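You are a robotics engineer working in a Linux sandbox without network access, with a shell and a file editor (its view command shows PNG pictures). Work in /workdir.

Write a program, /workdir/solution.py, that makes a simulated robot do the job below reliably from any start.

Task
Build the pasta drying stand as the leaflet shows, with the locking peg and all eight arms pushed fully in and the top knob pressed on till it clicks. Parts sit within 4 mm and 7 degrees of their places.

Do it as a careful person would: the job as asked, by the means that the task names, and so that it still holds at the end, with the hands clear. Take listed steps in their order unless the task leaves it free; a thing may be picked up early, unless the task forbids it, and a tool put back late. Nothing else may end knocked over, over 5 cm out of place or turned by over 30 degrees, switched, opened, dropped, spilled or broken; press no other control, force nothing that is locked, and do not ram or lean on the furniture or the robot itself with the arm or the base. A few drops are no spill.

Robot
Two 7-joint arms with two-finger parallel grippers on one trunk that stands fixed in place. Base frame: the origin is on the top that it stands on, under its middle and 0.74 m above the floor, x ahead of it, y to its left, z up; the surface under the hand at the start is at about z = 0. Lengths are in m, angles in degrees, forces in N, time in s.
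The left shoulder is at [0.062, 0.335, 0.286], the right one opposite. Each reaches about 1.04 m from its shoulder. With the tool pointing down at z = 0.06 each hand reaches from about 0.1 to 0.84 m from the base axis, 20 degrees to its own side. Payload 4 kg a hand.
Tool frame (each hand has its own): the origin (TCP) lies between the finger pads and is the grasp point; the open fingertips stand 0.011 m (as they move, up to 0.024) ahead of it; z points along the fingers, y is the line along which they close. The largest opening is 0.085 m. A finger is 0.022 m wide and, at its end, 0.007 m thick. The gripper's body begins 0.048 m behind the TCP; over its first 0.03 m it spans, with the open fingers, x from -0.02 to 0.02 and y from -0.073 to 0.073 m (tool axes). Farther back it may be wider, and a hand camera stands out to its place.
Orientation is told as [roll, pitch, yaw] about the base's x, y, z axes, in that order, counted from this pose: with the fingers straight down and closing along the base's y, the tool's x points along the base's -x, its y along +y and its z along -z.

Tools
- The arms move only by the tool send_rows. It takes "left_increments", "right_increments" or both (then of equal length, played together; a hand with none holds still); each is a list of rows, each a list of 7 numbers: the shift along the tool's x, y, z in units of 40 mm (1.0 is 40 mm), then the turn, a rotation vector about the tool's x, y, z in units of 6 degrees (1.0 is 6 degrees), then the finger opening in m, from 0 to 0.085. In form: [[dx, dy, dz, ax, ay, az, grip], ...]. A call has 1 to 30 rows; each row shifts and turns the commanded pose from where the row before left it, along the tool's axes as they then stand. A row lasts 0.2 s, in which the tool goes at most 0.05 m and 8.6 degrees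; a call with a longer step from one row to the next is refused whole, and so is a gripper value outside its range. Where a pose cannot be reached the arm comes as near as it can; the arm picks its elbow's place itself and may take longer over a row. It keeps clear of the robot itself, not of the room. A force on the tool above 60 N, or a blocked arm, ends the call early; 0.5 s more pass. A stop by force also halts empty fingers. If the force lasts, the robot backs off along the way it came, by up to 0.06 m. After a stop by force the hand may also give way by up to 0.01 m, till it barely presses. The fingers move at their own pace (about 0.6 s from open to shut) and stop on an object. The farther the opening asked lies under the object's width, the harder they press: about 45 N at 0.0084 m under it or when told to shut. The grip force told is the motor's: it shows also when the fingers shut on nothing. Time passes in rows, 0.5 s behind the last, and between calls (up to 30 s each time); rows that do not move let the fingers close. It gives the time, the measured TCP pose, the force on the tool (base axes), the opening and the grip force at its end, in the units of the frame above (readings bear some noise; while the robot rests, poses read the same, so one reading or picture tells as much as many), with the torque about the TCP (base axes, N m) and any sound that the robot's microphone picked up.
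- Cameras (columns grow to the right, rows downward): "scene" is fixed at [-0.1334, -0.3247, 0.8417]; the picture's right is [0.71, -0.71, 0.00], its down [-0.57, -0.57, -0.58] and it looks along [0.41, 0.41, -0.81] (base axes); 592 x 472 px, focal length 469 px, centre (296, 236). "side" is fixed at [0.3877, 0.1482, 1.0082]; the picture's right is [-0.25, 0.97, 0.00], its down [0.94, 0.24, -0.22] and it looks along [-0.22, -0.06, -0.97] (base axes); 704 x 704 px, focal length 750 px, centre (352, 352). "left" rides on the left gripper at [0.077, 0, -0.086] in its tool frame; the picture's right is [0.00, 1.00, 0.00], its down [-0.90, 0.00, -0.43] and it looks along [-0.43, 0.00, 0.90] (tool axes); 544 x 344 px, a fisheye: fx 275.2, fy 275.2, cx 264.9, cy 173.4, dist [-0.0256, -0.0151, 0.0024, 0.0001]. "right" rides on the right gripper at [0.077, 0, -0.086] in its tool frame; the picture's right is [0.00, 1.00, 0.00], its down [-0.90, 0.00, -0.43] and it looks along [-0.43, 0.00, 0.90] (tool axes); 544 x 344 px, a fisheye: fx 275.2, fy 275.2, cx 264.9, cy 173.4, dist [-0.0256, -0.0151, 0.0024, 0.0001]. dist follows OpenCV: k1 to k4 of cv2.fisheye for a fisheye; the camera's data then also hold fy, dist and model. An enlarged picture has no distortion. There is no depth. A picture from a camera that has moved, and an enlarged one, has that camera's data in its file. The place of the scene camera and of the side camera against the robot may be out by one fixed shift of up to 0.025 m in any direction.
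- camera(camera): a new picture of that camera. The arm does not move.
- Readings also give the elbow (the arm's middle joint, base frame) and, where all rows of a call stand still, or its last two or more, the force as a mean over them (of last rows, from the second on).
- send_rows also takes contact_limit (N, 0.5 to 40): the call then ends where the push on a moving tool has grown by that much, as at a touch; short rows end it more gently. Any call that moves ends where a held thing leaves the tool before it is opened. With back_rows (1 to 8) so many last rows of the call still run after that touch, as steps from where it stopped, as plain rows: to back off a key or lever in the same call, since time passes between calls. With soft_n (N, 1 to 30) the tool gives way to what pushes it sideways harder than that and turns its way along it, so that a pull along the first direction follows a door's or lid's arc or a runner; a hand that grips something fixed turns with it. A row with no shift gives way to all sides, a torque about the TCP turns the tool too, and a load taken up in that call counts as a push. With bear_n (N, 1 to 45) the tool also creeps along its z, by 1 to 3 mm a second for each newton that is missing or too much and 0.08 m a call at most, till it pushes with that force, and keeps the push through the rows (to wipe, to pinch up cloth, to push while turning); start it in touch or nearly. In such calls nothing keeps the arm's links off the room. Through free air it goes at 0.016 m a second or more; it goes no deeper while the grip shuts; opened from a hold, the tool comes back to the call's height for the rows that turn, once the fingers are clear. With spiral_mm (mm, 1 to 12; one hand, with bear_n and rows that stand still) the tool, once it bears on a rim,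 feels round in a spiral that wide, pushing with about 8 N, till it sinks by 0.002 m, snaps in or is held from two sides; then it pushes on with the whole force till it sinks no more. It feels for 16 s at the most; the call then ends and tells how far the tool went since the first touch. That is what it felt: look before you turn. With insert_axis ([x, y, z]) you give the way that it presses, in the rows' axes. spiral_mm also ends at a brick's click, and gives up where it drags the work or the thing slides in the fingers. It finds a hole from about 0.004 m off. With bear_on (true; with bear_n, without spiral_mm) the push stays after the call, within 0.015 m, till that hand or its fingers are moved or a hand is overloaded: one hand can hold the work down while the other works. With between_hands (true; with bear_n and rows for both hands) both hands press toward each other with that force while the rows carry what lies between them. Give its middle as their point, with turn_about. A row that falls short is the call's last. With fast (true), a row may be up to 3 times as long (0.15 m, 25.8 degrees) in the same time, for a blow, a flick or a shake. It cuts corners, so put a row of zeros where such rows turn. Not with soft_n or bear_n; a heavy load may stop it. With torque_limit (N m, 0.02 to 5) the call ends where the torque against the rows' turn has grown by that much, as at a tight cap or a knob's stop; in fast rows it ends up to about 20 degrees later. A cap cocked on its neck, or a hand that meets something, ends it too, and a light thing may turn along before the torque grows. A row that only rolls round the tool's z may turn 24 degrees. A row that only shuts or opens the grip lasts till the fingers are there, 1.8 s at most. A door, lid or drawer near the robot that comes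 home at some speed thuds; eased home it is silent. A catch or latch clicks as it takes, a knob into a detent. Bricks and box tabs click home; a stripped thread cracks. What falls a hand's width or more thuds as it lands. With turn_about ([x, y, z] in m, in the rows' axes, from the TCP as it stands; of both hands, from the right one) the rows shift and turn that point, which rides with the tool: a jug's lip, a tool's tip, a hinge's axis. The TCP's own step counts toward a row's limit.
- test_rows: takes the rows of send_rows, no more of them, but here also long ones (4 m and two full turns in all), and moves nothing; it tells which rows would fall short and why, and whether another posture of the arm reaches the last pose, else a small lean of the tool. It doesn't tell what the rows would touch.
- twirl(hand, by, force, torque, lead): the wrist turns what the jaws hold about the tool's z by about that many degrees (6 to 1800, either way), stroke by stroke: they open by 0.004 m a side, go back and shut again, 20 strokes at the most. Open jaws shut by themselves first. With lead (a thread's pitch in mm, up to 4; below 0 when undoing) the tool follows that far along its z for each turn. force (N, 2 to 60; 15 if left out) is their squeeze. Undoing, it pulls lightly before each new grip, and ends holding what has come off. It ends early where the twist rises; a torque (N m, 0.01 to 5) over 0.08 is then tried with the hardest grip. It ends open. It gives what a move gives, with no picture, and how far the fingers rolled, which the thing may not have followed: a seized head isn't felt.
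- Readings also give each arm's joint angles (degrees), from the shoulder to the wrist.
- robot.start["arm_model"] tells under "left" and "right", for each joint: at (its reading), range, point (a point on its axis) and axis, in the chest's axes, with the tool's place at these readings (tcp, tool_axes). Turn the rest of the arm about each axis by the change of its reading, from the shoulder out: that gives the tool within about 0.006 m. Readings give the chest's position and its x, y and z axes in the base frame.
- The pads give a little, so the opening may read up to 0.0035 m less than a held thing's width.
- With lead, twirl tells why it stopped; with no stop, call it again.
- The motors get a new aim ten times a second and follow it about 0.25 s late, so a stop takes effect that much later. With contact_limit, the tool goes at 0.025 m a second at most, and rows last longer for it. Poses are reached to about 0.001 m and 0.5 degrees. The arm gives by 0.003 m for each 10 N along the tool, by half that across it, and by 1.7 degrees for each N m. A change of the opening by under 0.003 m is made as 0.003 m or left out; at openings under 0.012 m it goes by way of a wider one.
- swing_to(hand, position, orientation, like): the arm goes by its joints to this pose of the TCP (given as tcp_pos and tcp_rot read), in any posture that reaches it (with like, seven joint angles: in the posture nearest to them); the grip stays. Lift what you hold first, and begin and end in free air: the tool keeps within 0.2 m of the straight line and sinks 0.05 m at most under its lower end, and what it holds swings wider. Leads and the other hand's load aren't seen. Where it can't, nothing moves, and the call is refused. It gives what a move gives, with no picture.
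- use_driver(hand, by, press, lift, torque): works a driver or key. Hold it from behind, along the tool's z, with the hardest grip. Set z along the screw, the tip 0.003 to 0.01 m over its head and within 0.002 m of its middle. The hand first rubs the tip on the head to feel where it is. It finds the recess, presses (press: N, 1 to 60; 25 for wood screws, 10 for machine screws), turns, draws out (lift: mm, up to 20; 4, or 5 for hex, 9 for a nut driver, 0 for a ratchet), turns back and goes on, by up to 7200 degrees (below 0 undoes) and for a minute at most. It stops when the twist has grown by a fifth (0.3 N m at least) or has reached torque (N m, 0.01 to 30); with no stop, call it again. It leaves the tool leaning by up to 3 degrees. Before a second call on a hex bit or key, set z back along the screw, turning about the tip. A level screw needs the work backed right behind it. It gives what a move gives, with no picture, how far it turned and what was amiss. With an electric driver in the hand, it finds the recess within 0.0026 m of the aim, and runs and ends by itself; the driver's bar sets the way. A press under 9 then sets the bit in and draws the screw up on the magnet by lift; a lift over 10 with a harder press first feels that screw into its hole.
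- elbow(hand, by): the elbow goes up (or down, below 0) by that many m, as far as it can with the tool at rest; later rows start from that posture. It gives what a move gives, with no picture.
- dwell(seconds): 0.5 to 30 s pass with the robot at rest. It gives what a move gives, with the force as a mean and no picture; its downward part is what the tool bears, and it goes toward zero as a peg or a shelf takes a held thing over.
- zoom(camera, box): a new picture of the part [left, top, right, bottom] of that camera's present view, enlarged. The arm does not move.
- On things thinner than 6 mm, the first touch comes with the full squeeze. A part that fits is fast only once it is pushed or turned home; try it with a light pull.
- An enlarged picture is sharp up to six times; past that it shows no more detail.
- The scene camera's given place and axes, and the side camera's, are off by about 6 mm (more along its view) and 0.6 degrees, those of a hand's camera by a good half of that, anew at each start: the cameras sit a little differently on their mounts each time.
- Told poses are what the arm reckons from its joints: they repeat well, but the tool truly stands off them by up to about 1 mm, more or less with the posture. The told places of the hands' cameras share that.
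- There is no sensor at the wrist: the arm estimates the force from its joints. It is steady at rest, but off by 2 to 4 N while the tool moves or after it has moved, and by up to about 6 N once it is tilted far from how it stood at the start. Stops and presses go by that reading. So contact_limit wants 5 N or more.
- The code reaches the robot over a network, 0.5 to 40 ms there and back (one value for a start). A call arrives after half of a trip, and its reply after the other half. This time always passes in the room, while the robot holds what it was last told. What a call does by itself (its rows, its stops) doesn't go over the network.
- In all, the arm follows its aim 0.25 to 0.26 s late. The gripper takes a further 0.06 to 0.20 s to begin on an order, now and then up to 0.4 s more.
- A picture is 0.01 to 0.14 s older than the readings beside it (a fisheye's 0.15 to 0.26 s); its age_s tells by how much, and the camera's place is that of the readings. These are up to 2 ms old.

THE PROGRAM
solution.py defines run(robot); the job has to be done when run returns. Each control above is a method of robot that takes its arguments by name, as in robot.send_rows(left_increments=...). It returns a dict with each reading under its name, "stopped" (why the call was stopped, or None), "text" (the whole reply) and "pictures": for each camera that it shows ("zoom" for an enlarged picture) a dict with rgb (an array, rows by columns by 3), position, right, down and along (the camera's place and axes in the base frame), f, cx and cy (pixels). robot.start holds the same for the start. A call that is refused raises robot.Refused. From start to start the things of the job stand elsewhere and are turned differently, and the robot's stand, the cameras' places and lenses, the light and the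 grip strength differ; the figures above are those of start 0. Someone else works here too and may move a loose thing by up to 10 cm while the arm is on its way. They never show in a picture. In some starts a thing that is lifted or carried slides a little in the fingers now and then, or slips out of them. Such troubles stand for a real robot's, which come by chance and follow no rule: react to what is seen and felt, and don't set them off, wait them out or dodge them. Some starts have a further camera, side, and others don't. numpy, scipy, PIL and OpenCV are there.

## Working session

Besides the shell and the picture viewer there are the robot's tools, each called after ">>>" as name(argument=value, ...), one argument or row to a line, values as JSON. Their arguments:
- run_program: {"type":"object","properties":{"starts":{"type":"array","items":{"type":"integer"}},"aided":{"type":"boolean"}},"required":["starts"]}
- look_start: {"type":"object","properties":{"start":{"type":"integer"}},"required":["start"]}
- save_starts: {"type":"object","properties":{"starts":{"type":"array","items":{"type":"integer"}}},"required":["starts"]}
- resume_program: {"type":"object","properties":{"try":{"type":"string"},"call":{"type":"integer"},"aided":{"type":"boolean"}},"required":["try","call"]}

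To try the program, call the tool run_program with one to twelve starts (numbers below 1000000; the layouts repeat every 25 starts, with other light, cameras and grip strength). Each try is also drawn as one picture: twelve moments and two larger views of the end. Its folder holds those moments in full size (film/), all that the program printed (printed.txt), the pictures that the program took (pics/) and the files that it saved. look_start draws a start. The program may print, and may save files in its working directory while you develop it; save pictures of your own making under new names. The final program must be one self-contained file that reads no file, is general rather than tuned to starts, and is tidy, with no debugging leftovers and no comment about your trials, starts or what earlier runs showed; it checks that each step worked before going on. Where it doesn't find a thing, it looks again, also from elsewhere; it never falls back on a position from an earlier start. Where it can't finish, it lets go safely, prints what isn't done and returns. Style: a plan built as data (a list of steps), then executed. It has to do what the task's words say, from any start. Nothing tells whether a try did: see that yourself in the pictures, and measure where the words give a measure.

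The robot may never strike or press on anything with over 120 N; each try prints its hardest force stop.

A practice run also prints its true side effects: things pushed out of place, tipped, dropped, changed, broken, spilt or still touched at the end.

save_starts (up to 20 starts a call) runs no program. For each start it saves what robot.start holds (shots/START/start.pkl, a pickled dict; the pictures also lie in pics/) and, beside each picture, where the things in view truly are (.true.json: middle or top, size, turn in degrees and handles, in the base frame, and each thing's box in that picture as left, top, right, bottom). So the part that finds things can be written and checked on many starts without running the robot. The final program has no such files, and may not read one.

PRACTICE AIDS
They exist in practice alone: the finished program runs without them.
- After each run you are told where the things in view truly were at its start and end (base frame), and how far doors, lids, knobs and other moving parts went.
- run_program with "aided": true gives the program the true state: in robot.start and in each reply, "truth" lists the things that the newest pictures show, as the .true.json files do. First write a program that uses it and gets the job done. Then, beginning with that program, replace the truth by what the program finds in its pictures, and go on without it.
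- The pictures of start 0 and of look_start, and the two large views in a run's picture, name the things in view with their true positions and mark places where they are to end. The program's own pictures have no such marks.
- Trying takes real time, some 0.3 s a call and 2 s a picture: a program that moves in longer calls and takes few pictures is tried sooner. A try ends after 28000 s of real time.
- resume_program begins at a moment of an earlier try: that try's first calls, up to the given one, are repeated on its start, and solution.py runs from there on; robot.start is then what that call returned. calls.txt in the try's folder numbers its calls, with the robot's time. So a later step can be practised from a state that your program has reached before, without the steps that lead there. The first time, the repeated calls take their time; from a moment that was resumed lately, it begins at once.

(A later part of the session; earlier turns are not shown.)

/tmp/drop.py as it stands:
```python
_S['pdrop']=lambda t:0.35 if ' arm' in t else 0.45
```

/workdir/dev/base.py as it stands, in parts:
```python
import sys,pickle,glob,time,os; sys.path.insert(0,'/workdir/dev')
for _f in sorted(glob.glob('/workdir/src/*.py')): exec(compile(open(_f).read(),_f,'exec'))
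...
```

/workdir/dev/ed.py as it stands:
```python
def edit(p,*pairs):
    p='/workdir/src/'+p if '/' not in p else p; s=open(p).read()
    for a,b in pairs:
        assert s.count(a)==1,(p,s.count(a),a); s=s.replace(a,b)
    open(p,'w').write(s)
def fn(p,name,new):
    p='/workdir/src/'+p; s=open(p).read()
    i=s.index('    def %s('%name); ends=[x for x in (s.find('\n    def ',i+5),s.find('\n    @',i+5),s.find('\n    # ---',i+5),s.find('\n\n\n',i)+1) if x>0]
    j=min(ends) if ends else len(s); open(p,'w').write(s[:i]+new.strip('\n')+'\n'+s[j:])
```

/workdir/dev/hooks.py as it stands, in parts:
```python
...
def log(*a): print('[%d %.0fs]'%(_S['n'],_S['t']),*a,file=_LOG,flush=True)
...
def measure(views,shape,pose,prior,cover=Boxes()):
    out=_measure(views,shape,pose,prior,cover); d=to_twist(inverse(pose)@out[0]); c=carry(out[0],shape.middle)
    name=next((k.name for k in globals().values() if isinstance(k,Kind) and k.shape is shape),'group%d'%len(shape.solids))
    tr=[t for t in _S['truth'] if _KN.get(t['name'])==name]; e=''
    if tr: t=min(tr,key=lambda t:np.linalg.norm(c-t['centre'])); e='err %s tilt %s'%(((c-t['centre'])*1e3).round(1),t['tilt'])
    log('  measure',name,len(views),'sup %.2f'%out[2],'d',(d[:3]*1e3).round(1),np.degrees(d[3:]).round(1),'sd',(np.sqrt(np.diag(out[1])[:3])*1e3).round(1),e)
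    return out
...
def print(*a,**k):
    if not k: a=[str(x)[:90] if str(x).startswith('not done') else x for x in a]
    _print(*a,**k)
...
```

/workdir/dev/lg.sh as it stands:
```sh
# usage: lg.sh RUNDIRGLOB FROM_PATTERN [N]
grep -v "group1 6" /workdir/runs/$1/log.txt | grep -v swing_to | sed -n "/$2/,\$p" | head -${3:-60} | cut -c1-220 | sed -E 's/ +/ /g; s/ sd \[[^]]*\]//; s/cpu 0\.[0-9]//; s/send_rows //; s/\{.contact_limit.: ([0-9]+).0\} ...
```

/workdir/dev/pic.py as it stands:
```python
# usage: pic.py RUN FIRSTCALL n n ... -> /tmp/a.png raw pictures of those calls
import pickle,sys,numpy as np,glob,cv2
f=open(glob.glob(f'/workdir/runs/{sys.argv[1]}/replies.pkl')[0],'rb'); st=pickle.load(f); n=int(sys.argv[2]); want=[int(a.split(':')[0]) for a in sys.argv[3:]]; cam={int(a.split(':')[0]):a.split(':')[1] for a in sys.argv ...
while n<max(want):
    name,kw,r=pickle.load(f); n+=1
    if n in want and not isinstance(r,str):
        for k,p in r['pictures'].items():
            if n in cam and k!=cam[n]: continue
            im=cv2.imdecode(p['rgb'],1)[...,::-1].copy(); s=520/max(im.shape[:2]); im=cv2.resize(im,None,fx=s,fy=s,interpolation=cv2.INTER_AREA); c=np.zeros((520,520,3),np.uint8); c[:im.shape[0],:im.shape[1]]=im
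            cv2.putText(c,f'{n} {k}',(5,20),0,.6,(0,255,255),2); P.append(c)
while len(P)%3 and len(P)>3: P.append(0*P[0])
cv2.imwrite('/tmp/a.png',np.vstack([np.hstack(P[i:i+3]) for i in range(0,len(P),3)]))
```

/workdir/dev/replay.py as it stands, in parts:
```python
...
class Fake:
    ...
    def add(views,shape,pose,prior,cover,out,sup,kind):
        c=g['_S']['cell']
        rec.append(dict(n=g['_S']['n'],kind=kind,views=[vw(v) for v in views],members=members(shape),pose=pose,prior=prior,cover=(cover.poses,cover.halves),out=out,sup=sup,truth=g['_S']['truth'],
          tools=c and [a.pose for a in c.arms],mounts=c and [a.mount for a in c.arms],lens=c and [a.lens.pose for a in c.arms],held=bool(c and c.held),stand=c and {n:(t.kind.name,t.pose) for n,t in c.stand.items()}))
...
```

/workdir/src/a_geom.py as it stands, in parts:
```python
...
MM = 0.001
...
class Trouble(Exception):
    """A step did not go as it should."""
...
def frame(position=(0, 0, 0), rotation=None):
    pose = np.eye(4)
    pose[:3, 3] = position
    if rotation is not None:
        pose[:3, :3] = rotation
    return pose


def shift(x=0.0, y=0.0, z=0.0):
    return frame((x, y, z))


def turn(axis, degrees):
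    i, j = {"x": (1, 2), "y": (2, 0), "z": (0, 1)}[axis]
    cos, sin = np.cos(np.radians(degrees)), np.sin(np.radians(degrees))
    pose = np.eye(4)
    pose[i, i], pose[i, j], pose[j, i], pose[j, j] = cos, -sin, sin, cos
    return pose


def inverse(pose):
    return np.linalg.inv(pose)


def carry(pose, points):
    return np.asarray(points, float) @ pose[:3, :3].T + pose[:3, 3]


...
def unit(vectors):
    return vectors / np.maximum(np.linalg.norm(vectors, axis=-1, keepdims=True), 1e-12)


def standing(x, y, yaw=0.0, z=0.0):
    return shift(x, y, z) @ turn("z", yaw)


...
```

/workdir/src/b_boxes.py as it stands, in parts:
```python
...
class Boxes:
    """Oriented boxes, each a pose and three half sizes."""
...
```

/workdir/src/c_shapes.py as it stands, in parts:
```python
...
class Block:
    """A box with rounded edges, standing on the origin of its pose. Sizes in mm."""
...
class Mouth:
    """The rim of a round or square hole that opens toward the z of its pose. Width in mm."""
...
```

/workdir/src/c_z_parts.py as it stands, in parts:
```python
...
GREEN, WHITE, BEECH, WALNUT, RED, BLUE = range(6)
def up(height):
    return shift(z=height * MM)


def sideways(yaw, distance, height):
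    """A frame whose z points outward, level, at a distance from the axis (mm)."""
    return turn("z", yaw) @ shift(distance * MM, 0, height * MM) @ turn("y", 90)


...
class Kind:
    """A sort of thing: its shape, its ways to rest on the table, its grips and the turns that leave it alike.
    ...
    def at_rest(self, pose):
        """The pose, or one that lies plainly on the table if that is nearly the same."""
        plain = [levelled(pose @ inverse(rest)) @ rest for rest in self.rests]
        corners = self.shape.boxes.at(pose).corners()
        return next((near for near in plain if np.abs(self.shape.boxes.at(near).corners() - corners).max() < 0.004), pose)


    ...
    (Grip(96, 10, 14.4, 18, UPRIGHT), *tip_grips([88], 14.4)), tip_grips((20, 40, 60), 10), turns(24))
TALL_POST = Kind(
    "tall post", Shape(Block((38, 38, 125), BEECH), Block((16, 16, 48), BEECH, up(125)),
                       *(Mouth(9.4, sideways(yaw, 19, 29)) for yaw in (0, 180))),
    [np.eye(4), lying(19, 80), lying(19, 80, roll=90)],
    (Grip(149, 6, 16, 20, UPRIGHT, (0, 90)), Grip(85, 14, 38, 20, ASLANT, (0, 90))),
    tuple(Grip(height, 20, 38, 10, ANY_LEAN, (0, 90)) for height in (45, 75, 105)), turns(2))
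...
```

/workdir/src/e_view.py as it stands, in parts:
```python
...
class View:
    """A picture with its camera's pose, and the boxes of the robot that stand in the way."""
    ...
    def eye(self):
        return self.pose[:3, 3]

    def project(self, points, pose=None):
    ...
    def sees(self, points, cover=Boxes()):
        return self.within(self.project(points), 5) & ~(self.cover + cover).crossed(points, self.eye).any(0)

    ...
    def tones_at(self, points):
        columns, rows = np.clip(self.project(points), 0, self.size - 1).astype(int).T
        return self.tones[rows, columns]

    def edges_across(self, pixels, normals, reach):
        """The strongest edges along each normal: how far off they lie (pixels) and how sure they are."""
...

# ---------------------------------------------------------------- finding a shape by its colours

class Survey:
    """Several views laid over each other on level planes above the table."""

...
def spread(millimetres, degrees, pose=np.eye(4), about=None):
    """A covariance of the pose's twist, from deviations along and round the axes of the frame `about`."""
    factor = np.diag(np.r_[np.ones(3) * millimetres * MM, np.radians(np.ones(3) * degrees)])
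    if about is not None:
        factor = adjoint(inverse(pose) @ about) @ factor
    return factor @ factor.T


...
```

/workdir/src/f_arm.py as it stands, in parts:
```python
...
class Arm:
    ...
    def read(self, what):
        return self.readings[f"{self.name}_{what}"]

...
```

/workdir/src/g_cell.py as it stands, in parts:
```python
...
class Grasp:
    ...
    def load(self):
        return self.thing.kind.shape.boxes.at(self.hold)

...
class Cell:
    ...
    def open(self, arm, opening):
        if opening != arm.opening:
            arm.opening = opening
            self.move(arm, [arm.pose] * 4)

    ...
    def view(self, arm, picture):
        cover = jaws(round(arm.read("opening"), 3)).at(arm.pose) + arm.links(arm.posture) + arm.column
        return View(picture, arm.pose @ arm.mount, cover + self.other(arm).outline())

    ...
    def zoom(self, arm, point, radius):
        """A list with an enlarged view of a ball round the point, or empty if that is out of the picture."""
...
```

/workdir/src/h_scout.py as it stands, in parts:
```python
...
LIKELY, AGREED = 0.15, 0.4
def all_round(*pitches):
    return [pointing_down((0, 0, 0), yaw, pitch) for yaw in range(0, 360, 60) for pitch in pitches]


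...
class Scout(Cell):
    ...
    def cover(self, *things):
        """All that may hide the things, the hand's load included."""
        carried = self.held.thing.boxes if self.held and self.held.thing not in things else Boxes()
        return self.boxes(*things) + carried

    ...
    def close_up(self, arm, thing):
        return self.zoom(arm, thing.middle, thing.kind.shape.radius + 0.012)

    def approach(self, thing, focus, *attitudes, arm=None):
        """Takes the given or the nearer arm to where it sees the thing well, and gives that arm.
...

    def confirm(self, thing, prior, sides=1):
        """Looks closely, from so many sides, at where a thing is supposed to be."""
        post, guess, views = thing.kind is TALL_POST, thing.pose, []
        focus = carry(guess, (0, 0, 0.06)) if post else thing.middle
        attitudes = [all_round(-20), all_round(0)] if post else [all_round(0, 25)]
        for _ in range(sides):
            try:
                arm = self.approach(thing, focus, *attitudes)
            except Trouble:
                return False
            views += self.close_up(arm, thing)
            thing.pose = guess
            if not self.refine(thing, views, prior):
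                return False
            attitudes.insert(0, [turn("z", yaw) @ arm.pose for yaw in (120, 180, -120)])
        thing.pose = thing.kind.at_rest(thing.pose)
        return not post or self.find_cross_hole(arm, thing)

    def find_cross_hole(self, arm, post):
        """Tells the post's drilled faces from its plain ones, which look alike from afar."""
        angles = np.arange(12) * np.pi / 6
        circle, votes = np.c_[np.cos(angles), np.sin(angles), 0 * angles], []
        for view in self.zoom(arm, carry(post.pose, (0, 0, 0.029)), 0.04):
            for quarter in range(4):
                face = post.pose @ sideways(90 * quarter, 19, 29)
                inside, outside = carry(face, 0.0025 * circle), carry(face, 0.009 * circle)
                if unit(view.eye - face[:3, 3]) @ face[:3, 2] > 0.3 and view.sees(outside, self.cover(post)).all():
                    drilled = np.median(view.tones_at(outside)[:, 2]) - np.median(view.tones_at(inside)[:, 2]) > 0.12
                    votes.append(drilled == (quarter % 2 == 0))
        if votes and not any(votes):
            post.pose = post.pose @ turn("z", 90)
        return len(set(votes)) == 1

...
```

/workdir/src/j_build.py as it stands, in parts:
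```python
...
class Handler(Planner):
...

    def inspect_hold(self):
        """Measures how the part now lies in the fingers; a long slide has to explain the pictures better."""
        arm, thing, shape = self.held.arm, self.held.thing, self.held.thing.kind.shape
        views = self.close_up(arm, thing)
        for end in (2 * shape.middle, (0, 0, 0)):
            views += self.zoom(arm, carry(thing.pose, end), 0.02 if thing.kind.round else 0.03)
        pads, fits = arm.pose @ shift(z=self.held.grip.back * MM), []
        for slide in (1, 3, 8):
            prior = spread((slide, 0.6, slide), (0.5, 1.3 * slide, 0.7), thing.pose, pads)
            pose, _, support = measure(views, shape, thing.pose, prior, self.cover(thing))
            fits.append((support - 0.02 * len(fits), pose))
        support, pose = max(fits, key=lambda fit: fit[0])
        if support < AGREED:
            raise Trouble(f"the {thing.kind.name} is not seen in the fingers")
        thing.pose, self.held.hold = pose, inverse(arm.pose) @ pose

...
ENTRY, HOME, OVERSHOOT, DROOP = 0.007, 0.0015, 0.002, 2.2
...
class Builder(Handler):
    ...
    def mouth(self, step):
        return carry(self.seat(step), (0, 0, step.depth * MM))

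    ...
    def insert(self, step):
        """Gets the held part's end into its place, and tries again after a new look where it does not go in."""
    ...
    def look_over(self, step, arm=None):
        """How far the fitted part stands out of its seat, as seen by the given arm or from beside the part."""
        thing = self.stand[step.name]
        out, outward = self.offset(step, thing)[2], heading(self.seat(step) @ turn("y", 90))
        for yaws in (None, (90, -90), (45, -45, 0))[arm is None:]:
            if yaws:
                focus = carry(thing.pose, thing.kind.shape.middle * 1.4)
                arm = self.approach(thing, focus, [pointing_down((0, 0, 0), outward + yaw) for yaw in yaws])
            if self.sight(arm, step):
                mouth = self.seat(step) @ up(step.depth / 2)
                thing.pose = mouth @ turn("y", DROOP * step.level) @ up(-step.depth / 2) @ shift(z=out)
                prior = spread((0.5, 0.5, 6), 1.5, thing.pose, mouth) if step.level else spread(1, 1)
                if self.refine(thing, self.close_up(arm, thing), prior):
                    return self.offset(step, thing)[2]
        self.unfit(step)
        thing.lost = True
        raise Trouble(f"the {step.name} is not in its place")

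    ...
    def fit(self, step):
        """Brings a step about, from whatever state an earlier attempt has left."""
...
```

>>> run_program(
  starts=[6,9],
  aided=true,
)

```text
start 6: the program ran to its end; ended at 1675 s after 552 calls; force stops 0; side effects: none; picture: runs/025_start6/film.png
truly, at the start (base frame, m): marble base middle [0.254, 0.168, 0.034], turned -89.0 degrees; tall post middle [0.386, 0.157, 0.087], turned -74.0 degrees; locking peg middle [0.251, -0.237, 0.021], turned -157.0 degrees; square hub middle [0.158, 0.296, 0.014], turned -86.0 degrees; drying arm middle [0.15, -0.002, 0.021], turned -157.0 degrees; drying arm middle [0.162, -0.032, 0.021], turned -157.0 degrees; drying arm middle [0.175, -0.061, 0.021], turned -157.0 degrees; drying arm middle [0.187, -0.091, 0.021], turned -157.0 degrees; square hub middle [0.253, 0.44, 0.014], turned -97.0 degrees; drying arm middle [0.2, -0.12, 0.021], turned -157.0 degrees; drying arm middle [0.212, -0.15, 0.021], turned -157.0 degrees; drying arm middle [0.224, -0.179, 0.021], turned -157.0 degrees; drying arm middle [0.237, -0.209, 0.021], turned -157.0 degrees; short post middle [0.359, 0.283, 0.043], turned -116.0 degrees; noodle wand middle [0.442, 0.242, 0.062], turned -67.0 degrees; top knob middle [0.286, 0.316, 0.014], turned -64.0 degrees
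truly, at the end (base frame, m): marble base middle [0.254, 0.168, 0.034], turned -89.0 degrees; tall post middle [0.254, 0.168, 0.111], turned 91.0 degrees; locking peg middle [0.251, -0.237, 0.021], turned -157.0 degrees; square hub middle [0.32, -0.013, 0.014], turned 1.0 degrees; drying arm middle [0.15, -0.002, 0.021], turned -157.0 degrees; drying arm middle [0.162, -0.032, 0.021], turned -157.0 degrees; drying arm middle [0.175, -0.061, 0.021], turned -157.0 degrees; drying arm middle [0.187, -0.091, 0.021], turned -157.0 degrees; square hub middle [0.253, 0.44, 0.014], turned -97.0 degrees; drying arm middle [0.2, -0.12, 0.021], turned -157.0 degrees; drying arm middle [0.212, -0.15, 0.021], turned -157.0 degrees; drying arm middle [0.224, -0.179, 0.021], turned -157.0 degrees; drying arm middle [0.237, -0.209, 0.021], turned -157.0 degrees; short post middle [0.359, 0.283, 0.043], turned -116.0 degrees; noodle wand middle [0.214, 0.22, 0.08], turned -104.0 degrees; top knob middle [0.286, 0.316, 0.014], turned -64.0 degrees
fit the wand: the noodle wand slipped out of the fingers
fit the tall post: the tall post is not fully home
fit the tall post: the tall post is not where it was
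fit the tall post: the tall post cannot be found
fit the tall post: the tall post cannot be found
fit the tall post: the tall post cannot be found
fit the tall post: the tall post cannot be found
not done: fit the tall post; fit the locking peg; fit the lower hub; fit the lower arm 1; 
calls 552 real 2336 cpu 668

start 9: the program ran to its end; ended at 665 s after 247 calls; force stops 0; side effects: none; picture: runs/025_start9/film.png
truly, at the start (base frame, m): marble base middle [0.275, 0.093, 0.034], turned -88.0 degrees; tall post middle [0.399, 0.244, 0.087], turned -86.0 degrees; locking peg middle [0.341, -0.413, 0.021], turned -154.0 degrees; square hub middle [0.189, 0.222, 0.014], turned -83.0 degrees; drying arm middle [0.224, -0.185, 0.021], turned -154.0 degrees; drying arm middle [0.239, -0.214, 0.021], turned -154.0 degrees; drying arm middle [0.253, -0.243, 0.021], turned -154.0 degrees; drying arm middle [0.267, -0.271, 0.021], turned -154.0 degrees; square hub middle [0.24, 0.363, 0.014], turned -66.0 degrees; drying arm middle [0.281, -0.3, 0.021], turned -154.0 degrees; drying arm middle [0.296, -0.329, 0.021], turned -154.0 degrees; drying arm middle [0.31, -0.357, 0.021], turned -154.0 degrees; drying arm middle [0.324, -0.386, 0.021], turned -154.0 degrees; short post middle [0.374, 0.352, 0.043], turned -112.0 degrees; noodle wand middle [0.441, 0.324, 0.062], turned -106.0 degrees; top knob middle [0.391, 0.189, 0.014], turned -60.0 degrees
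truly, at the end (base frame, m): marble base middle [0.275, 0.093, 0.034], turned -88.0 degrees; tall post middle [0.399, 0.244, 0.087], turned -86.0 degrees; locking peg middle [0.341, -0.413, 0.021], turned -154.0 degrees; square hub middle [0.189, 0.222, 0.014], turned -83.0 degrees; drying arm middle [0.224, -0.185, 0.021], turned -154.0 degrees; drying arm middle [0.239, -0.214, 0.021], turned -154.0 degrees; drying arm middle [0.253, -0.243, 0.021], turned -154.0 degrees; drying arm middle [0.267, -0.271, 0.021], turned -154.0 degrees; square hub middle [0.24, 0.363, 0.014], turned -66.0 degrees; drying arm middle [0.281, -0.3, 0.021], turned -154.0 degrees; drying arm middle [0.296, -0.329, 0.021], turned -154.0 degrees; drying arm middle [0.31, -0.357, 0.021], turned -154.0 degrees; drying arm middle [0.324, -0.386, 0.021], turned -154.0 degrees; short post middle [0.374, 0.352, 0.043], turned -112.0 degrees; noodle wand middle [0.441, 0.324, 0.062], turned -106.0 degrees; top knob middle [0.391, 0.189, 0.014], turned -60.0 degrees
find the parts: not found: tall post
find the parts: not found: tall post
find the parts: not found: tall post
find the parts: not found: tall post
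find the parts: not found: tall post
find the parts: not found: tall post
not done: find the parts; keep the top knob within reach; keep the upper hub within reach;
calls 247 real 756 cpu 66
```

```bash
cd /workdir; sh dev/lg.sh 025_start6 "===== fit the tall post" 32; echo; echo '#### 9'; sh dev/lg.sh 025_start9 "===== find the parts" 45
```

```text
187 ===== fit the tall post
187 plan ('tall post', ([386., 158., 86.]), ('right', 'grip', 0, 'tilt 0', 'cost 0.1'), None) 
191 tall post 1 sup 0.78 d [-0.5 -0.5 -0.1] [-0. -0.4 -0.8] err [0.2 0. -0.6] tilt 0
193 right cl12 [0.3869, 0.1571, 0.1543] F [0.6, -0.5, -0.8] op 0.0364 
195 DROP fit the tall post (1, 0.84) tall post [387. 157. 114.]
198 TRUTH [([0.387, 0.157, 0.087], -75.0, 0, [0.0, 0.173])]
200 group5 1 sup 0.59 d [-0.6 1.2 -0.2] [0.2 0. -0. ] 
201 marble base 1 sup 0.55 d [-0.1 0. -0.1] [-0.2 -0.2 0.3] err [0.3 0.7 1.2] tilt 0
205 tall post 3 sup 0.40 d [0.6 0.3 0.2] [-0. -0.4 0.6] err [0.3 0.9 34.8] tilt 0
205 tall post 3 sup 0.35 d [-1. -0.1 -1.7] [-0.2 1.3 -0.2] err [0.3 -0.1 32.9] tilt 0
205 tall post 3 sup 0.46 d [-2.3 0.2 -32.9] [0.1 2.2 -0.4] err [0. -0.2 1.7] tilt 0
210 right cl8 [0.2547, 0.1742, 0.2478] F [0.4, -1.1, -1.3] op 0.0161 
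210 sunk ('7.0 of 44.0', 'true out', '36.0') 
211 right cl8 [0.2551, 0.1744, 0.228] F [0.2, -1.6, -1.1] op 0.0161 stopped in row 15 (right hand): the force on the tool changed by as much as was asked; the commanded pose now li
214 group9 1 sup 0.70 d [0.6 -0.4 0.4] [-0.1 -0.1 -0.3] 
215 tall post 1 sup 0.40 d [0.2 -0.1 0.3] [-0. 0.3 -0.2] err [0.1 -0.3 17.4] tilt 0
215 look_over ('tall post', ([0.19, -0.08, 17.54]), 'true out', '2.0', 'yaw -0.2') 
215 TROUBLE the tall post is not fully home
215 plan ('tall post', ([254., 168., 128.]), ('right', 'grip', 0, 'tilt 0', 'cost 0.3'), None) 
217 tall post 1 sup 0.39 d [-1.2 0.6 -0. ] [-0.1 -0. 4.5] err [0.9 1. 17.4] tilt 0
217 TROUBLE the tall post is not where it was
228 whereabouts [[254.0, 168.0, 128.0], [240.0, -73.0, 43.0], [240.0, -73.0, 43.0], [205.0, -148.0, 43.0], [205.0, -148.0, 43.0]] cpu 31.1
230 tall post 1 sup 0.70 d [-0. 0.1 -18.7] [0.1 -0.2 1.2] err [0.1 0.1 -1.2] tilt 0
232 tall post 2 sup 0.73 d [-0. 0.2 -18.8] [0.1 -0.2 1.4] err [0.1 0.1 -1.4] tilt 0
233 find_cross_hole (False, -89) 
236 tall post 1 sup 0.35 d [-0.2 3.6 -10.2] [3.3 -2.9 1.5] err [-19.6 -232.6 -63.6] tilt 0
238 tall post 1 sup 0.23 d [-1.7 -7.9 -10.4] [-2.5 -2.8 -0.5] err [-23.6 -234.5 -72.1] tilt 0
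240 tall post 1 sup 0.17 d [0.8 -3.2 -2. ] [-2.6 -0.8 -5.9] err [-47.7 -318. -67.9] tilt 0
257 whereabouts [[254.0, 168.0, 128.0], [184.0, -162.0, 43.0], [184.0, -162.0, 43.0], [141.0, -23.0, 43.0], [141.0, -23.0, 43.0]] cpu 53.4
259 tall post 1 sup 0.70 d [-1.3 0.7 -18.7] [0.2 0.2 1.3] err [0.5 0.8 -1.3] tilt 0
261 tall post 2 sup 0.72 d [-0.7 0.6 -19. ] [0.2 -0.1 1.5] err [0.4 0.5 -1.5] tilt 0
262 find_cross_hole (False, -89) 

#### 9
54 ===== find the parts
54 leaflet 6 sup 0.39 d [-2.6 -3.3 -0. ] [-0. -0. -0.9] 
54 leaflet 6 sup 0.39 d [0.6 59.3 -0. ] [-0. -0. -0.9] 
54 leaflet 6 sup 0.40 d [-1.8 21.8 -0. ] [-0. -0. -0.9] 
54 leaflet 6 sup 0.29 d [-4. 25.6 -0. ] [0. -0. 1.4] 
54 leaflet 6 sup 0.27 d [0.1 20. 0. ] [-0. -0. 1.1] 
54 leaflet 6 sup 0.39 d [-3. 32. -0.] [-0. -0. -0.9] 
54 leaflet 6 sup 0.25 d [4.3 24.4 0. ] [0.1 0. -1.1] 
54 leaflet 6 sup 0.25 d [1.7 4.9 0. ] [0.1 0. -1.1] 
54 leaflet 6 sup 0.19 d [-2.1 -16.1 -0. ] [-0. -0. -0.9] 
54 leaflet 6 sup 0.23 d [-6. -26.6 0. ] [-0. -0. -0.8] 
54 leaflet 6 sup 0.23 d [-0.8 -4.6 0. ] [-0. -0. -0.9] 
54 leaflet 6 sup 0.13 d [1.5 13.8 -0. ] [0. -0. 3.2] 
54 find ('leaflet', True, ([530.06, 1.4 , 134.57]), 7) cpu 3.2
58 group22 1 sup 0.57 d [0.3 0.4 1.7] [0.1 0.5 -1. ] 
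58 find ('drying arm', True, ([223.07, -184.93, 20.5 ]), -154) cpu 9.3
63 group3 1 sup 0.74 d [-1.3 -1.3 -0.1] [0.1 -0.2 -3.3] 
63 find ('noodle wand', True, ([441.02, 323.47, 62. ]), 73) cpu 2.0
66 tall post 1 sup 0.68 d [-1.4 1.1 -0.2] [-0. -0.1 1.9] err [-0.4 0.1 -0.7] tilt 0
67 find_cross_hole (False, -86) 
70 tall post 1 sup 0.20 d [-3.5 -6. 0.3] [-0.1 -0.2 -5.7] err [3.3 -38. -0.2] tilt 0
72 tall post 1 sup 0.14 d [1.8 -2.9 -0. ] [0.2 -0. -3.2] err [-22.9 109.1 -0.5] tilt 0
74 tall post 1 sup 0.11 d [-16. 9.2 0.2] [-0. -0.1 4.5] err [-21.7 37. -0.3] tilt 0
74 find ('tall post', False, '', '') cpu 3.5
76 top knob 1 sup 0.83 d [1.5 -0. 0.4] [-0.2 0. 0. ] err [0.3 -0.7 0.4] tilt 0
76 find ('top knob', True, ([391.29, 188.21, 14. ]), 30) 
79 short post 1 sup 0.67 d [0. 1.6 -0.1] [0. 0.1 -1.5] err [-0.5 1.1 -0.1] tilt 0
79 find ('short post', True, ([373.49, 353.09, 43. ]), 67) cpu 1.7
81 hub 1 sup 0.75 d [1.6 -0.6 0.2] [0. -0. -5.2] err [0.2 0.2 0.2] tilt 0
81 find ('hub', True, ([189.15, 222.23, 14. ]), 7) 
84 hub 1 sup 0.69 d [-0.1 0.6 0.5] [0.1 -0.1 -6.7] err [-0.4 -0.1 0.5] tilt 0
84 find ('hub', True, ([239.59, 362.92, 14. ]), 24) 
100 TROUBLE not found: tall post
103 tall post 1 sup 0.69 d [-1.1 1.2 -0.2] [-0.1 -0. 1.9] err [-0.2 -0.3 -0.7] tilt 0
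104 find_cross_hole (False, -86) 
107 tall post 1 sup 0.18 d [2.9 8.4 -0.2] [-0. -0.1 -4.9] err [-2.8 37.3 -0.7] tilt 0
110 tall post 1 sup 0.18 d [1.4 11.2 0.1] [0.1 -0.1 7.5] err [42.1 0. -0.4] tilt 0
113 tall post 1 sup 0.17 d [10.3 -0.9 0.3] [0. -0.1 -1.5] err [31.8 26.9 -0.2] tilt 0
113 find ('tall post', False, '', '') cpu 6.6
129 TROUBLE not found: tall post
131 tall post 1 sup 0.69 d [-1.4 1.8 -0.2] [-0. -0. 1.8] err [0.3 0. -0.7] tilt 0
132 find_cross_hole (False, -86) 
135 tall post 1 sup 0.17 d [1.9 8.9 0.2] [0.2 0.2 -5.7] err [-3.4 37.3 -0.3] tilt 0
138 tall post 1 sup 0.16 d [5.1 2.6 0.1] [-0.1 -0.1 -11.1] err [33.9 -3.9 -0.4] tilt 0
141 tall post 1 sup 0.15 d [-8.8 1. 0.2] [0. -0.1 -8.3] err [33.3 29.7 -0.3] tilt 0
```

```bash
cd /workdir && python3 dev/pic.py 025_start9 0 66 67 104 && cp /tmp/a.png /tmp/b.png && python3 dev/pic.py 025_start6 0 215 232 233 && python3 -c "
import cv2,numpy as np
cv2.imwrite('/tmp/a.png',np.vstack([cv2.imread('/tmp/b.png'),cv2.imread('/tmp/a.png')]))"; grep -h find_cross_hole runs/02[0-5]*/log.txt | awk '{print $3,$4,$5}' | sort | uniq -c
```

```text
      6 find_cross_hole (False, -86)
     12 find_cross_hole (False, -89)
      1 find_cross_hole (True, -104)
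      1 find_cross_hole (True, -105)
      2 find_cross_hole (True, -106)
      1 find_cross_hole (True, -112)
      1 find_cross_hole (True, -88)
      1 find_cross_hole (True, 103)
      1 find_cross_hole (True, 106)
      2 find_cross_hole (True, 107)
      3 find_cross_hole (True, 111)
      2 find_cross_hole (True, 117)
```

View /tmp/a.png

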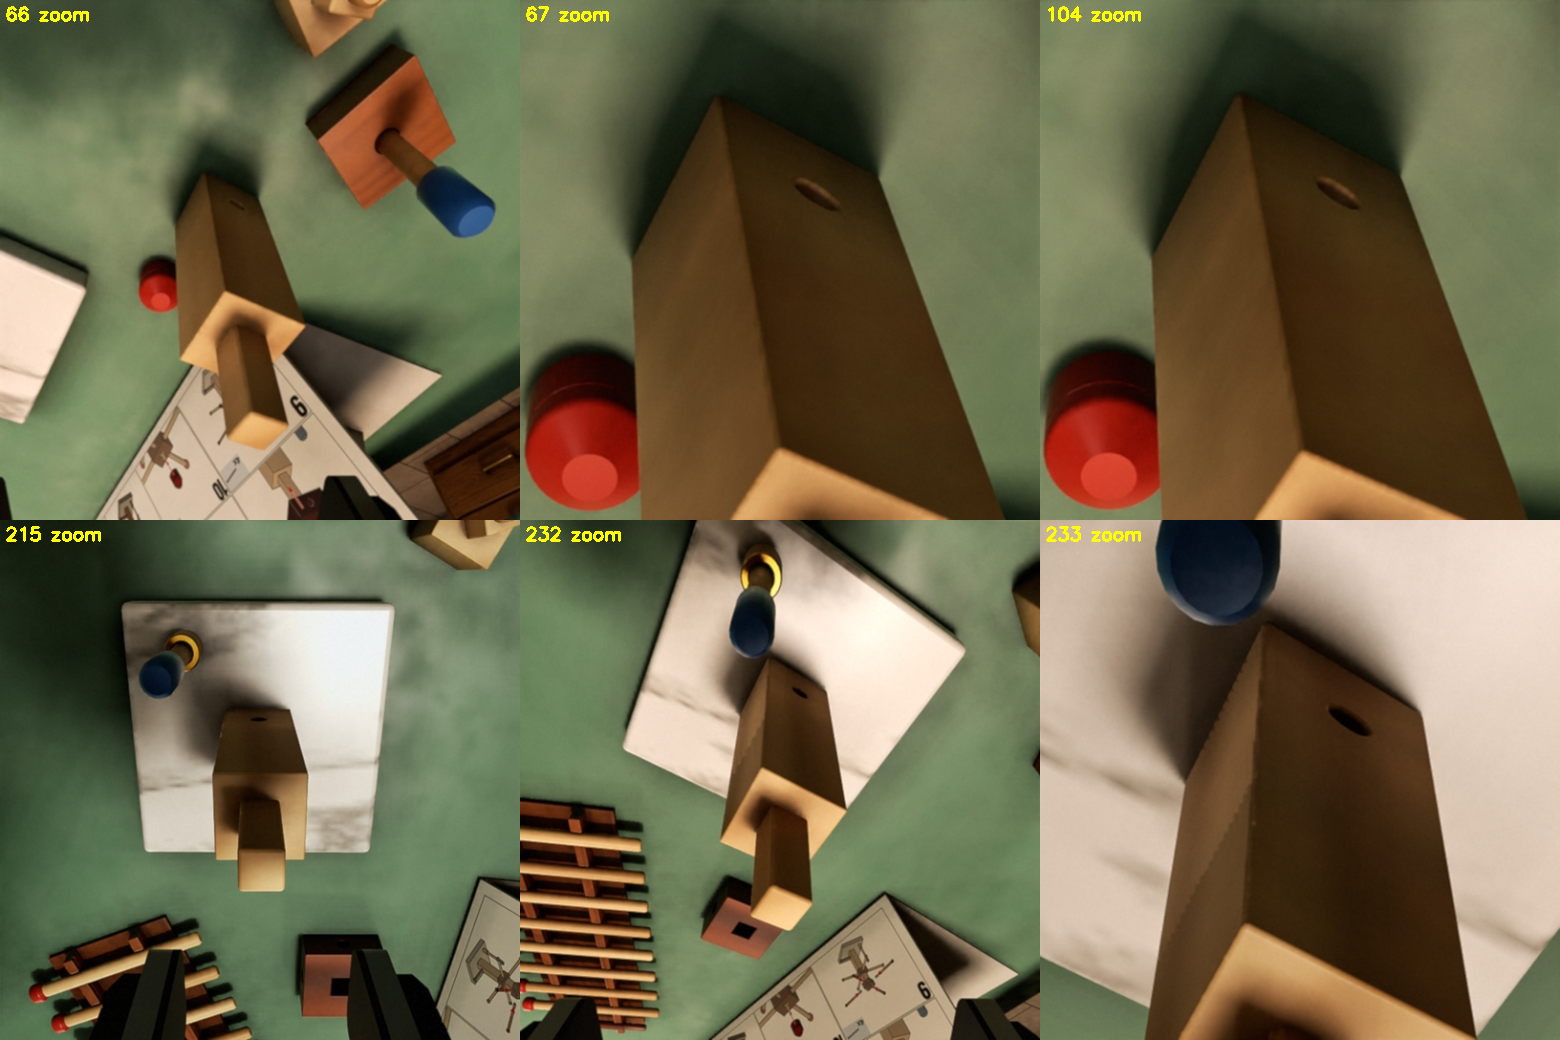

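```bash
cd /workdir && cat > /tmp/h.py <<'E'
import sys,re; sys.path.insert(0,'/workdir/dev')
from base import *
D=[]
for run in sorted(glob.glob('/workdir/runs/0[12]*_start*')):
    if not os.path.exists(run+'/replies.pkl') or not os.path.exists(run+'/log.txt'): continue
    ns=[int(m[1]) for m in re.finditer(r'\[(\d+) \d+s\] find_cross_hole',open(run+'/log.txt').read())][:3]
    if not ns: continue
    f=open(run+'/replies.pkl','rb'); tr=pickle.load(f).get('truth'); n=0; pics={}
    while n<max(ns):
        try: name,kw,r=pickle.load(f)
        except EOFError: break
        n+=1
        if isinstance(r,str): continue
        tr=[t for t in r.get('truth') or [] if t['name']=='tall post'] or tr
        if name=='zoom': pics[n]=r['pictures']['zoom']
        if n in ns and n in pics and n-1 in pics and tr:
            t=[t for t in tr if t['name']=='tall post'][0]
            if t['tilt']>5: continue
            vs=[]
            for p in (pics[n-1],pics[n]):
                ax=Rotation.from_matrix(np.c_[p['right'],p['down'],p['along']]).as_matrix(); vs.append((dict(p,rgb=cv2.imdecode(p['rgb'],1)),frame(p['position'],ax)))
            pose=standing(*t['centre'][:2],t['yaw'],t['centre'][2]-.0865)
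            pose,_,s=measure([View(*vs[0],Boxes())],TALL_POST.shape,pose,spread(4,1))
            D.append((run[-11:],n,vs,pose,s))
pickle.dump(D,open('/tmp/holes.pkl','wb')); print(len(D))
E
python3 /tmp/h.py; cat > /tmp/h2.py <<'E'
import sys,re; sys.path.insert(0,'/workdir/dev')
from base import *
def rim(view,face):
    m=Mouth(9.4,np.eye(4)); pts=carry(face,m.points); px=view.project(pts)
    normals=unit(view.project(pts+m.along@face[:3,:3].T*1e-4)-px)[:,::-1]*(1,-1)
    scale=np.linalg.norm(view.project(pts[0]+view.pose[:3,0]*MM)-px[0])
    places,sure=view.edges_across(px,normals,int(2*scale)+2)
    offs=np.array(list(itertools.product(np.arange(-1.2,1.3,.3),repeat=2)))*scale
    return (sure*np.exp(-.5*((places-(offs@normals.T)[...,None])/(.3*scale))**2)).max(2).mean(1).max()
def rough(view,face):
    g=np.array([(x,y,0) for x in np.arange(-6,6.1,.5) for y in np.arange(-6,6.1,.5) if x*x+y*y<37])*MM
    b=view.tones_at(carry(face,g))[:,2]; A=np.c_[g[:,:2]*1e3,np.ones(len(g))]
    return np.std(b-A@np.linalg.lstsq(A,b,rcond=None)[0])
for run,n,vs,pose,s in pickle.load(open('/tmp/holes.pkl','rb')):
    v=View(*vs[1],Boxes()); out=[]
    for q in range(4):
        face=pose@sideways(90*q,19,29); c=unit(v.eye-face[:3,3])@face[:3,2]
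        if c>.12: out.append('%s c%.2f rim %.2f std %.3f'%('HOLE ' if q%2==0 else 'plain',c,rim(v,face),rough(v,face)))
    print(run,n,'%.2f'%s,' | '.join(sorted(out)))
E
python3 /tmp/h2.py
```

```text
22
/017_start7 73 0.75 HOLE  c0.32 rim 0.66 std 0.660 | plain c0.15 rim 0.26 std 0.025
/017_start8 72 0.70 plain c0.34 rim 0.13 std 0.028
/020_start7 70 0.80 plain c0.34 rim 0.18 std 0.029
/020_start8 68 0.71 plain c0.33 rim 0.13 std 0.031
/021_start7 69 0.81 plain c0.35 rim 0.22 std 0.035
/021_start8 67 0.69 plain c0.33 rim 0.12 std 0.029
/022_start0 69 0.74 HOLE  c0.37 rim 0.63 std 0.487 | plain c0.28 rim 0.02 std 0.010
/022_start1 70 0.76 HOLE  c0.14 rim 0.67 std 0.253 | plain c0.33 rim 0.11 std 0.021
022_start10 71 0.76 plain c0.34 rim 0.03 std 0.011
/022_start2 66 0.75 plain c0.37 rim 0.11 std 0.024
/023_start1 70 0.77 HOLE  c0.14 rim 0.65 std 0.238 | plain c0.32 rim 0.10 std 0.021
023_start10 72 0.77 plain c0.34 rim 0.04 std 0.015
/023_start2 66 0.76 plain c0.37 rim 0.12 std 0.026
/023_start3 68 0.84 plain c0.34 rim 0.15 std 0.034
/024_start4 68 0.73 plain c0.35 rim 0.13 std 0.028
/024_start5 71 0.71 plain c0.35 rim 0.08 std 0.018
/025_start6 73 0.70 plain c0.35 rim 0.09 std 0.027
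/025_start6 233 0.74 HOLE  c0.29 rim 0.62 std 0.491
/025_start6 262 0.73 HOLE  c0.29 rim 0.64 std 0.503
/025_start9 67 0.68 HOLE  c0.28 rim 0.68 std 0.260 | plain c0.23 rim 0.04 std 0.014
/025_start9 104 0.69 HOLE  c0.28 rim 0.65 std 0.261 | plain c0.24 rim 0.03 std 0.013
/025_start9 132 0.69 HOLE  c0.28 rim 0.67 std 0.260 | plain c0.23 rim 0.03 std 0.014
```

```bash
cd /workdir/dev && python3 - <<'E'
from ed import *
edit('e_view.py',('''

# ---------------------------------------------------------------- finding a shape by its colours
''','''
    def shows_rim(self, mouth, pose):
        """Whether there is an edge all round where the mouth of a hole would be, give or take a millimetre."""
        points = carry(pose, mouth.points)
        pixels = self.project(points)
        normals = unit(self.project(carry(pose, mouth.points + 1e-4 * mouth.along)) - pixels)[:, ::-1] * (1, -1)
        scale = self.focal[0] * MM / np.linalg.norm(points[0] - self.eye)
        places, sureness = self.edges_across(pixels, normals, int(2 * scale) + 2)
        shifts = scale * np.array(list(itertools.product(np.linspace(-1.2, 1.2, 9), repeat=2)))
        misses = (places - (shifts @ normals.T)[..., None]) / (0.3 * scale)
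        return (sureness * np.exp(-0.5 * misses ** 2)).max(2).mean(1).max() > 0.42


# ---------------------------------------------------------------- finding a shape by its colours
'''))
edit('c_z_parts.py',('''TALL_POST = Kind(''','''CROSS_HOLES = [Mouth(9.4, sideways(yaw, 19, 29)) for yaw in (0, 180)]
TALL_POST = Kind('''),
('''Block((16, 16, 48), BEECH, up(125)),
                       *(Mouth(9.4, sideways(yaw, 19, 29)) for yaw in (0, 180))),''','''Block((16, 16, 48), BEECH, up(125)), *CROSS_HOLES),'''))
fn('h_scout.py','refine','''
    def refine(self, thing, views, *priors, or_at=()):
        """Corrects a thing's pose if the views show it near there; tells whether they do.

        A later prior, or another pose to start from, has to explain the views better than the first.
        """
        guesses = itertools.product((thing.pose, *or_at), priors)
        fits = [measure(views, thing.kind.shape, pose, prior, self.cover(thing)) for pose, prior in guesses]
        pose, _, support = fits[np.argmax([fit[2] - 0.02 * rank for rank, fit in enumerate(fits)])]
        if support > AGREED:
            thing.pose = pose
        return support > AGREED
''')
fn('h_scout.py','confirm','''
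    def confirm(self, thing, prior, sides=1):
        """Looks closely, from so many sides at least, at where a thing is supposed to be."""
        post, guess, views = thing.kind is TALL_POST, thing.pose, []
        focus = carry(guess, (0, 0, 0.06)) if post else thing.middle
        attitudes = [all_round(-20), all_round(0)] if post else [all_round(0, 25)]
        for looks in range(1, 4):
            try:
                arm = self.approach(thing, focus, *attitudes)
            except Trouble:
                return False
            views += self.close_up(arm, thing)
            thing.pose = guess
            if not self.refine(thing, views, prior):
                return False
            thing.pose = thing.kind.at_rest(thing.pose)
            if looks >= sides and (not post or self.find_cross_hole(arm, thing)):
                return True
            attitudes.insert(0, [turn("z", yaw) @ arm.pose for yaw in (110, 160, -110)])
        return False
''')
fn('h_scout.py','find_cross_hole','''
    def find_cross_hole(self, arm, post):
        """Tells the post's drilled faces from its plain ones, which look alike from afar."""
        hole, votes = CROSS_HOLES[0], set()
        for view, quarter in itertools.product(self.zoom(arm, carry(post.pose, (0, 0, 0.029)), 0.04), range(4)):
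            face = post.pose @ turn("z", 90 * quarter) @ hole.pose
            if unit(view.eye - face[:3, 3]) @ face[:3, 2] > 0.2 \\
                    and view.sees(carry(face, 1.5 * hole.points), self.cover(post)).all():
                votes.add(view.shows_rim(hole, face) == (quarter % 2 == 0))
        if votes == {False}:
            post.pose = post.pose @ turn("z", 90)
        return len(votes) == 1
''')
fn('j_build.py','inspect_hold','''
    def inspect_hold(self):
        """Measures how the part now lies in the fingers, in which it may have slid and turned."""
        arm, thing = self.held.arm, self.held.thing
        views = self.close_up(arm, thing)
        for end in (2 * thing.kind.shape.middle, (0, 0, 0)):
            views += self.zoom(arm, carry(thing.pose, end), 0.02 if thing.kind.round else 0.03)
        pads = arm.pose @ shift(z=self.held.grip.back * MM)
        priors = [spread((slide, 0.6, slide), (0.5, 1.3 * slide, 0.7), thing.pose, pads) for slide in (1, 3, 8)]
        if not self.refine(thing, views, *priors):
            raise Trouble(f"the {thing.kind.name} is not seen in the fingers")
        self.held.hold = inverse(arm.pose) @ thing.pose
''')
edit('j_build.py',('''                thing.pose = mouth @ turn("y", DROOP * step.level) @ up(-step.depth / 2) @ shift(z=out)
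                prior = spread((0.5, 0.5, 6), 1.5, thing.pose, mouth) if step.level else spread(1, 1)
                if self.refine(thing, self.close_up(arm, thing), prior):
''','''                thing.pose = mouth @ turn("y", DROOP * step.level) @ up(-step.depth / 2)
                prior = spread((0.5, 0.5, 6), 1.5, thing.pose, mouth) if step.level else spread((1, 1, 1.5), 1)
                as_left = [thing.pose @ shift(z=out)] * int(out > HOME)
                if self.refine(thing, self.close_up(arm, thing), prior, or_at=as_left):
'''))
E
cd /workdir; cat > /tmp/h3.py <<'E'
import sys,re; sys.path.insert(0,'/workdir/dev')
from base import *
bad=0;n_=0
for run,n,vs,pose,s in pickle.load(open('/tmp/holes.pkl','rb')):
    v=View(*vs[1],Boxes())
    for q in range(4):
        face=pose@turn('z',90*q)@CROSS_HOLES[0].pose
        if unit(v.eye-face[:3,3])@face[:3,2]>.13: n_+=1; bad+=v.shows_rim(CROSS_HOLES[0],face)!=(q%2==0)
print(n_,'faces, wrong',bad)
E
python3 /tmp/h3.py; sh dev/lg.sh 025_start6 "===== fit the wand" 40 | grep -E "DROP|TRUTH|whereab|plan|look_over|rake|set_down"; sh dev/mk.sh /tmp/drop.py
```

```text
29 faces, wrong 0
100 plan ('wand', ([441., 242., 62.]), ('right', 'grip', 0, 'tilt 15', 'cost 0.8'), None) cpu 1.8
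107 DROP fit the wand (1, 0.36) noodle wand [443. 244. 78.]
110 TRUTH [([0.443, 0.243, 0.062], -70.0, 0, [0.006, 0.118])]
120 whereabouts [[662.0, 490.0, 6.0]] cpu 5.1
140 whereabouts [] cpu 9.9
154 whereabouts [[441.0, 242.0, 62.0]] cpu 13.8
161 plan ('wand', ([443., 247., 58.]), ('right', 'grip', 0, 'tilt 11', 'cost 1.4'), None) cpu 1.7
187 look_over ('wand', ([0.39, -0.04, 0.76]), 'true out', '1.8', 'yaw -0.0') 
187 plan ('tall post', ([386., 158., 86.]), ('right', 'grip', 0, 'tilt 0', 'cost 0.1'), None) 
195 DROP fit the tall post (1, 0.84) tall post [387. 157. 114.]
198 TRUTH [([0.387, 0.157, 0.087], -75.0, 0, [0.0, 0.173])]
2072 solution.py
```

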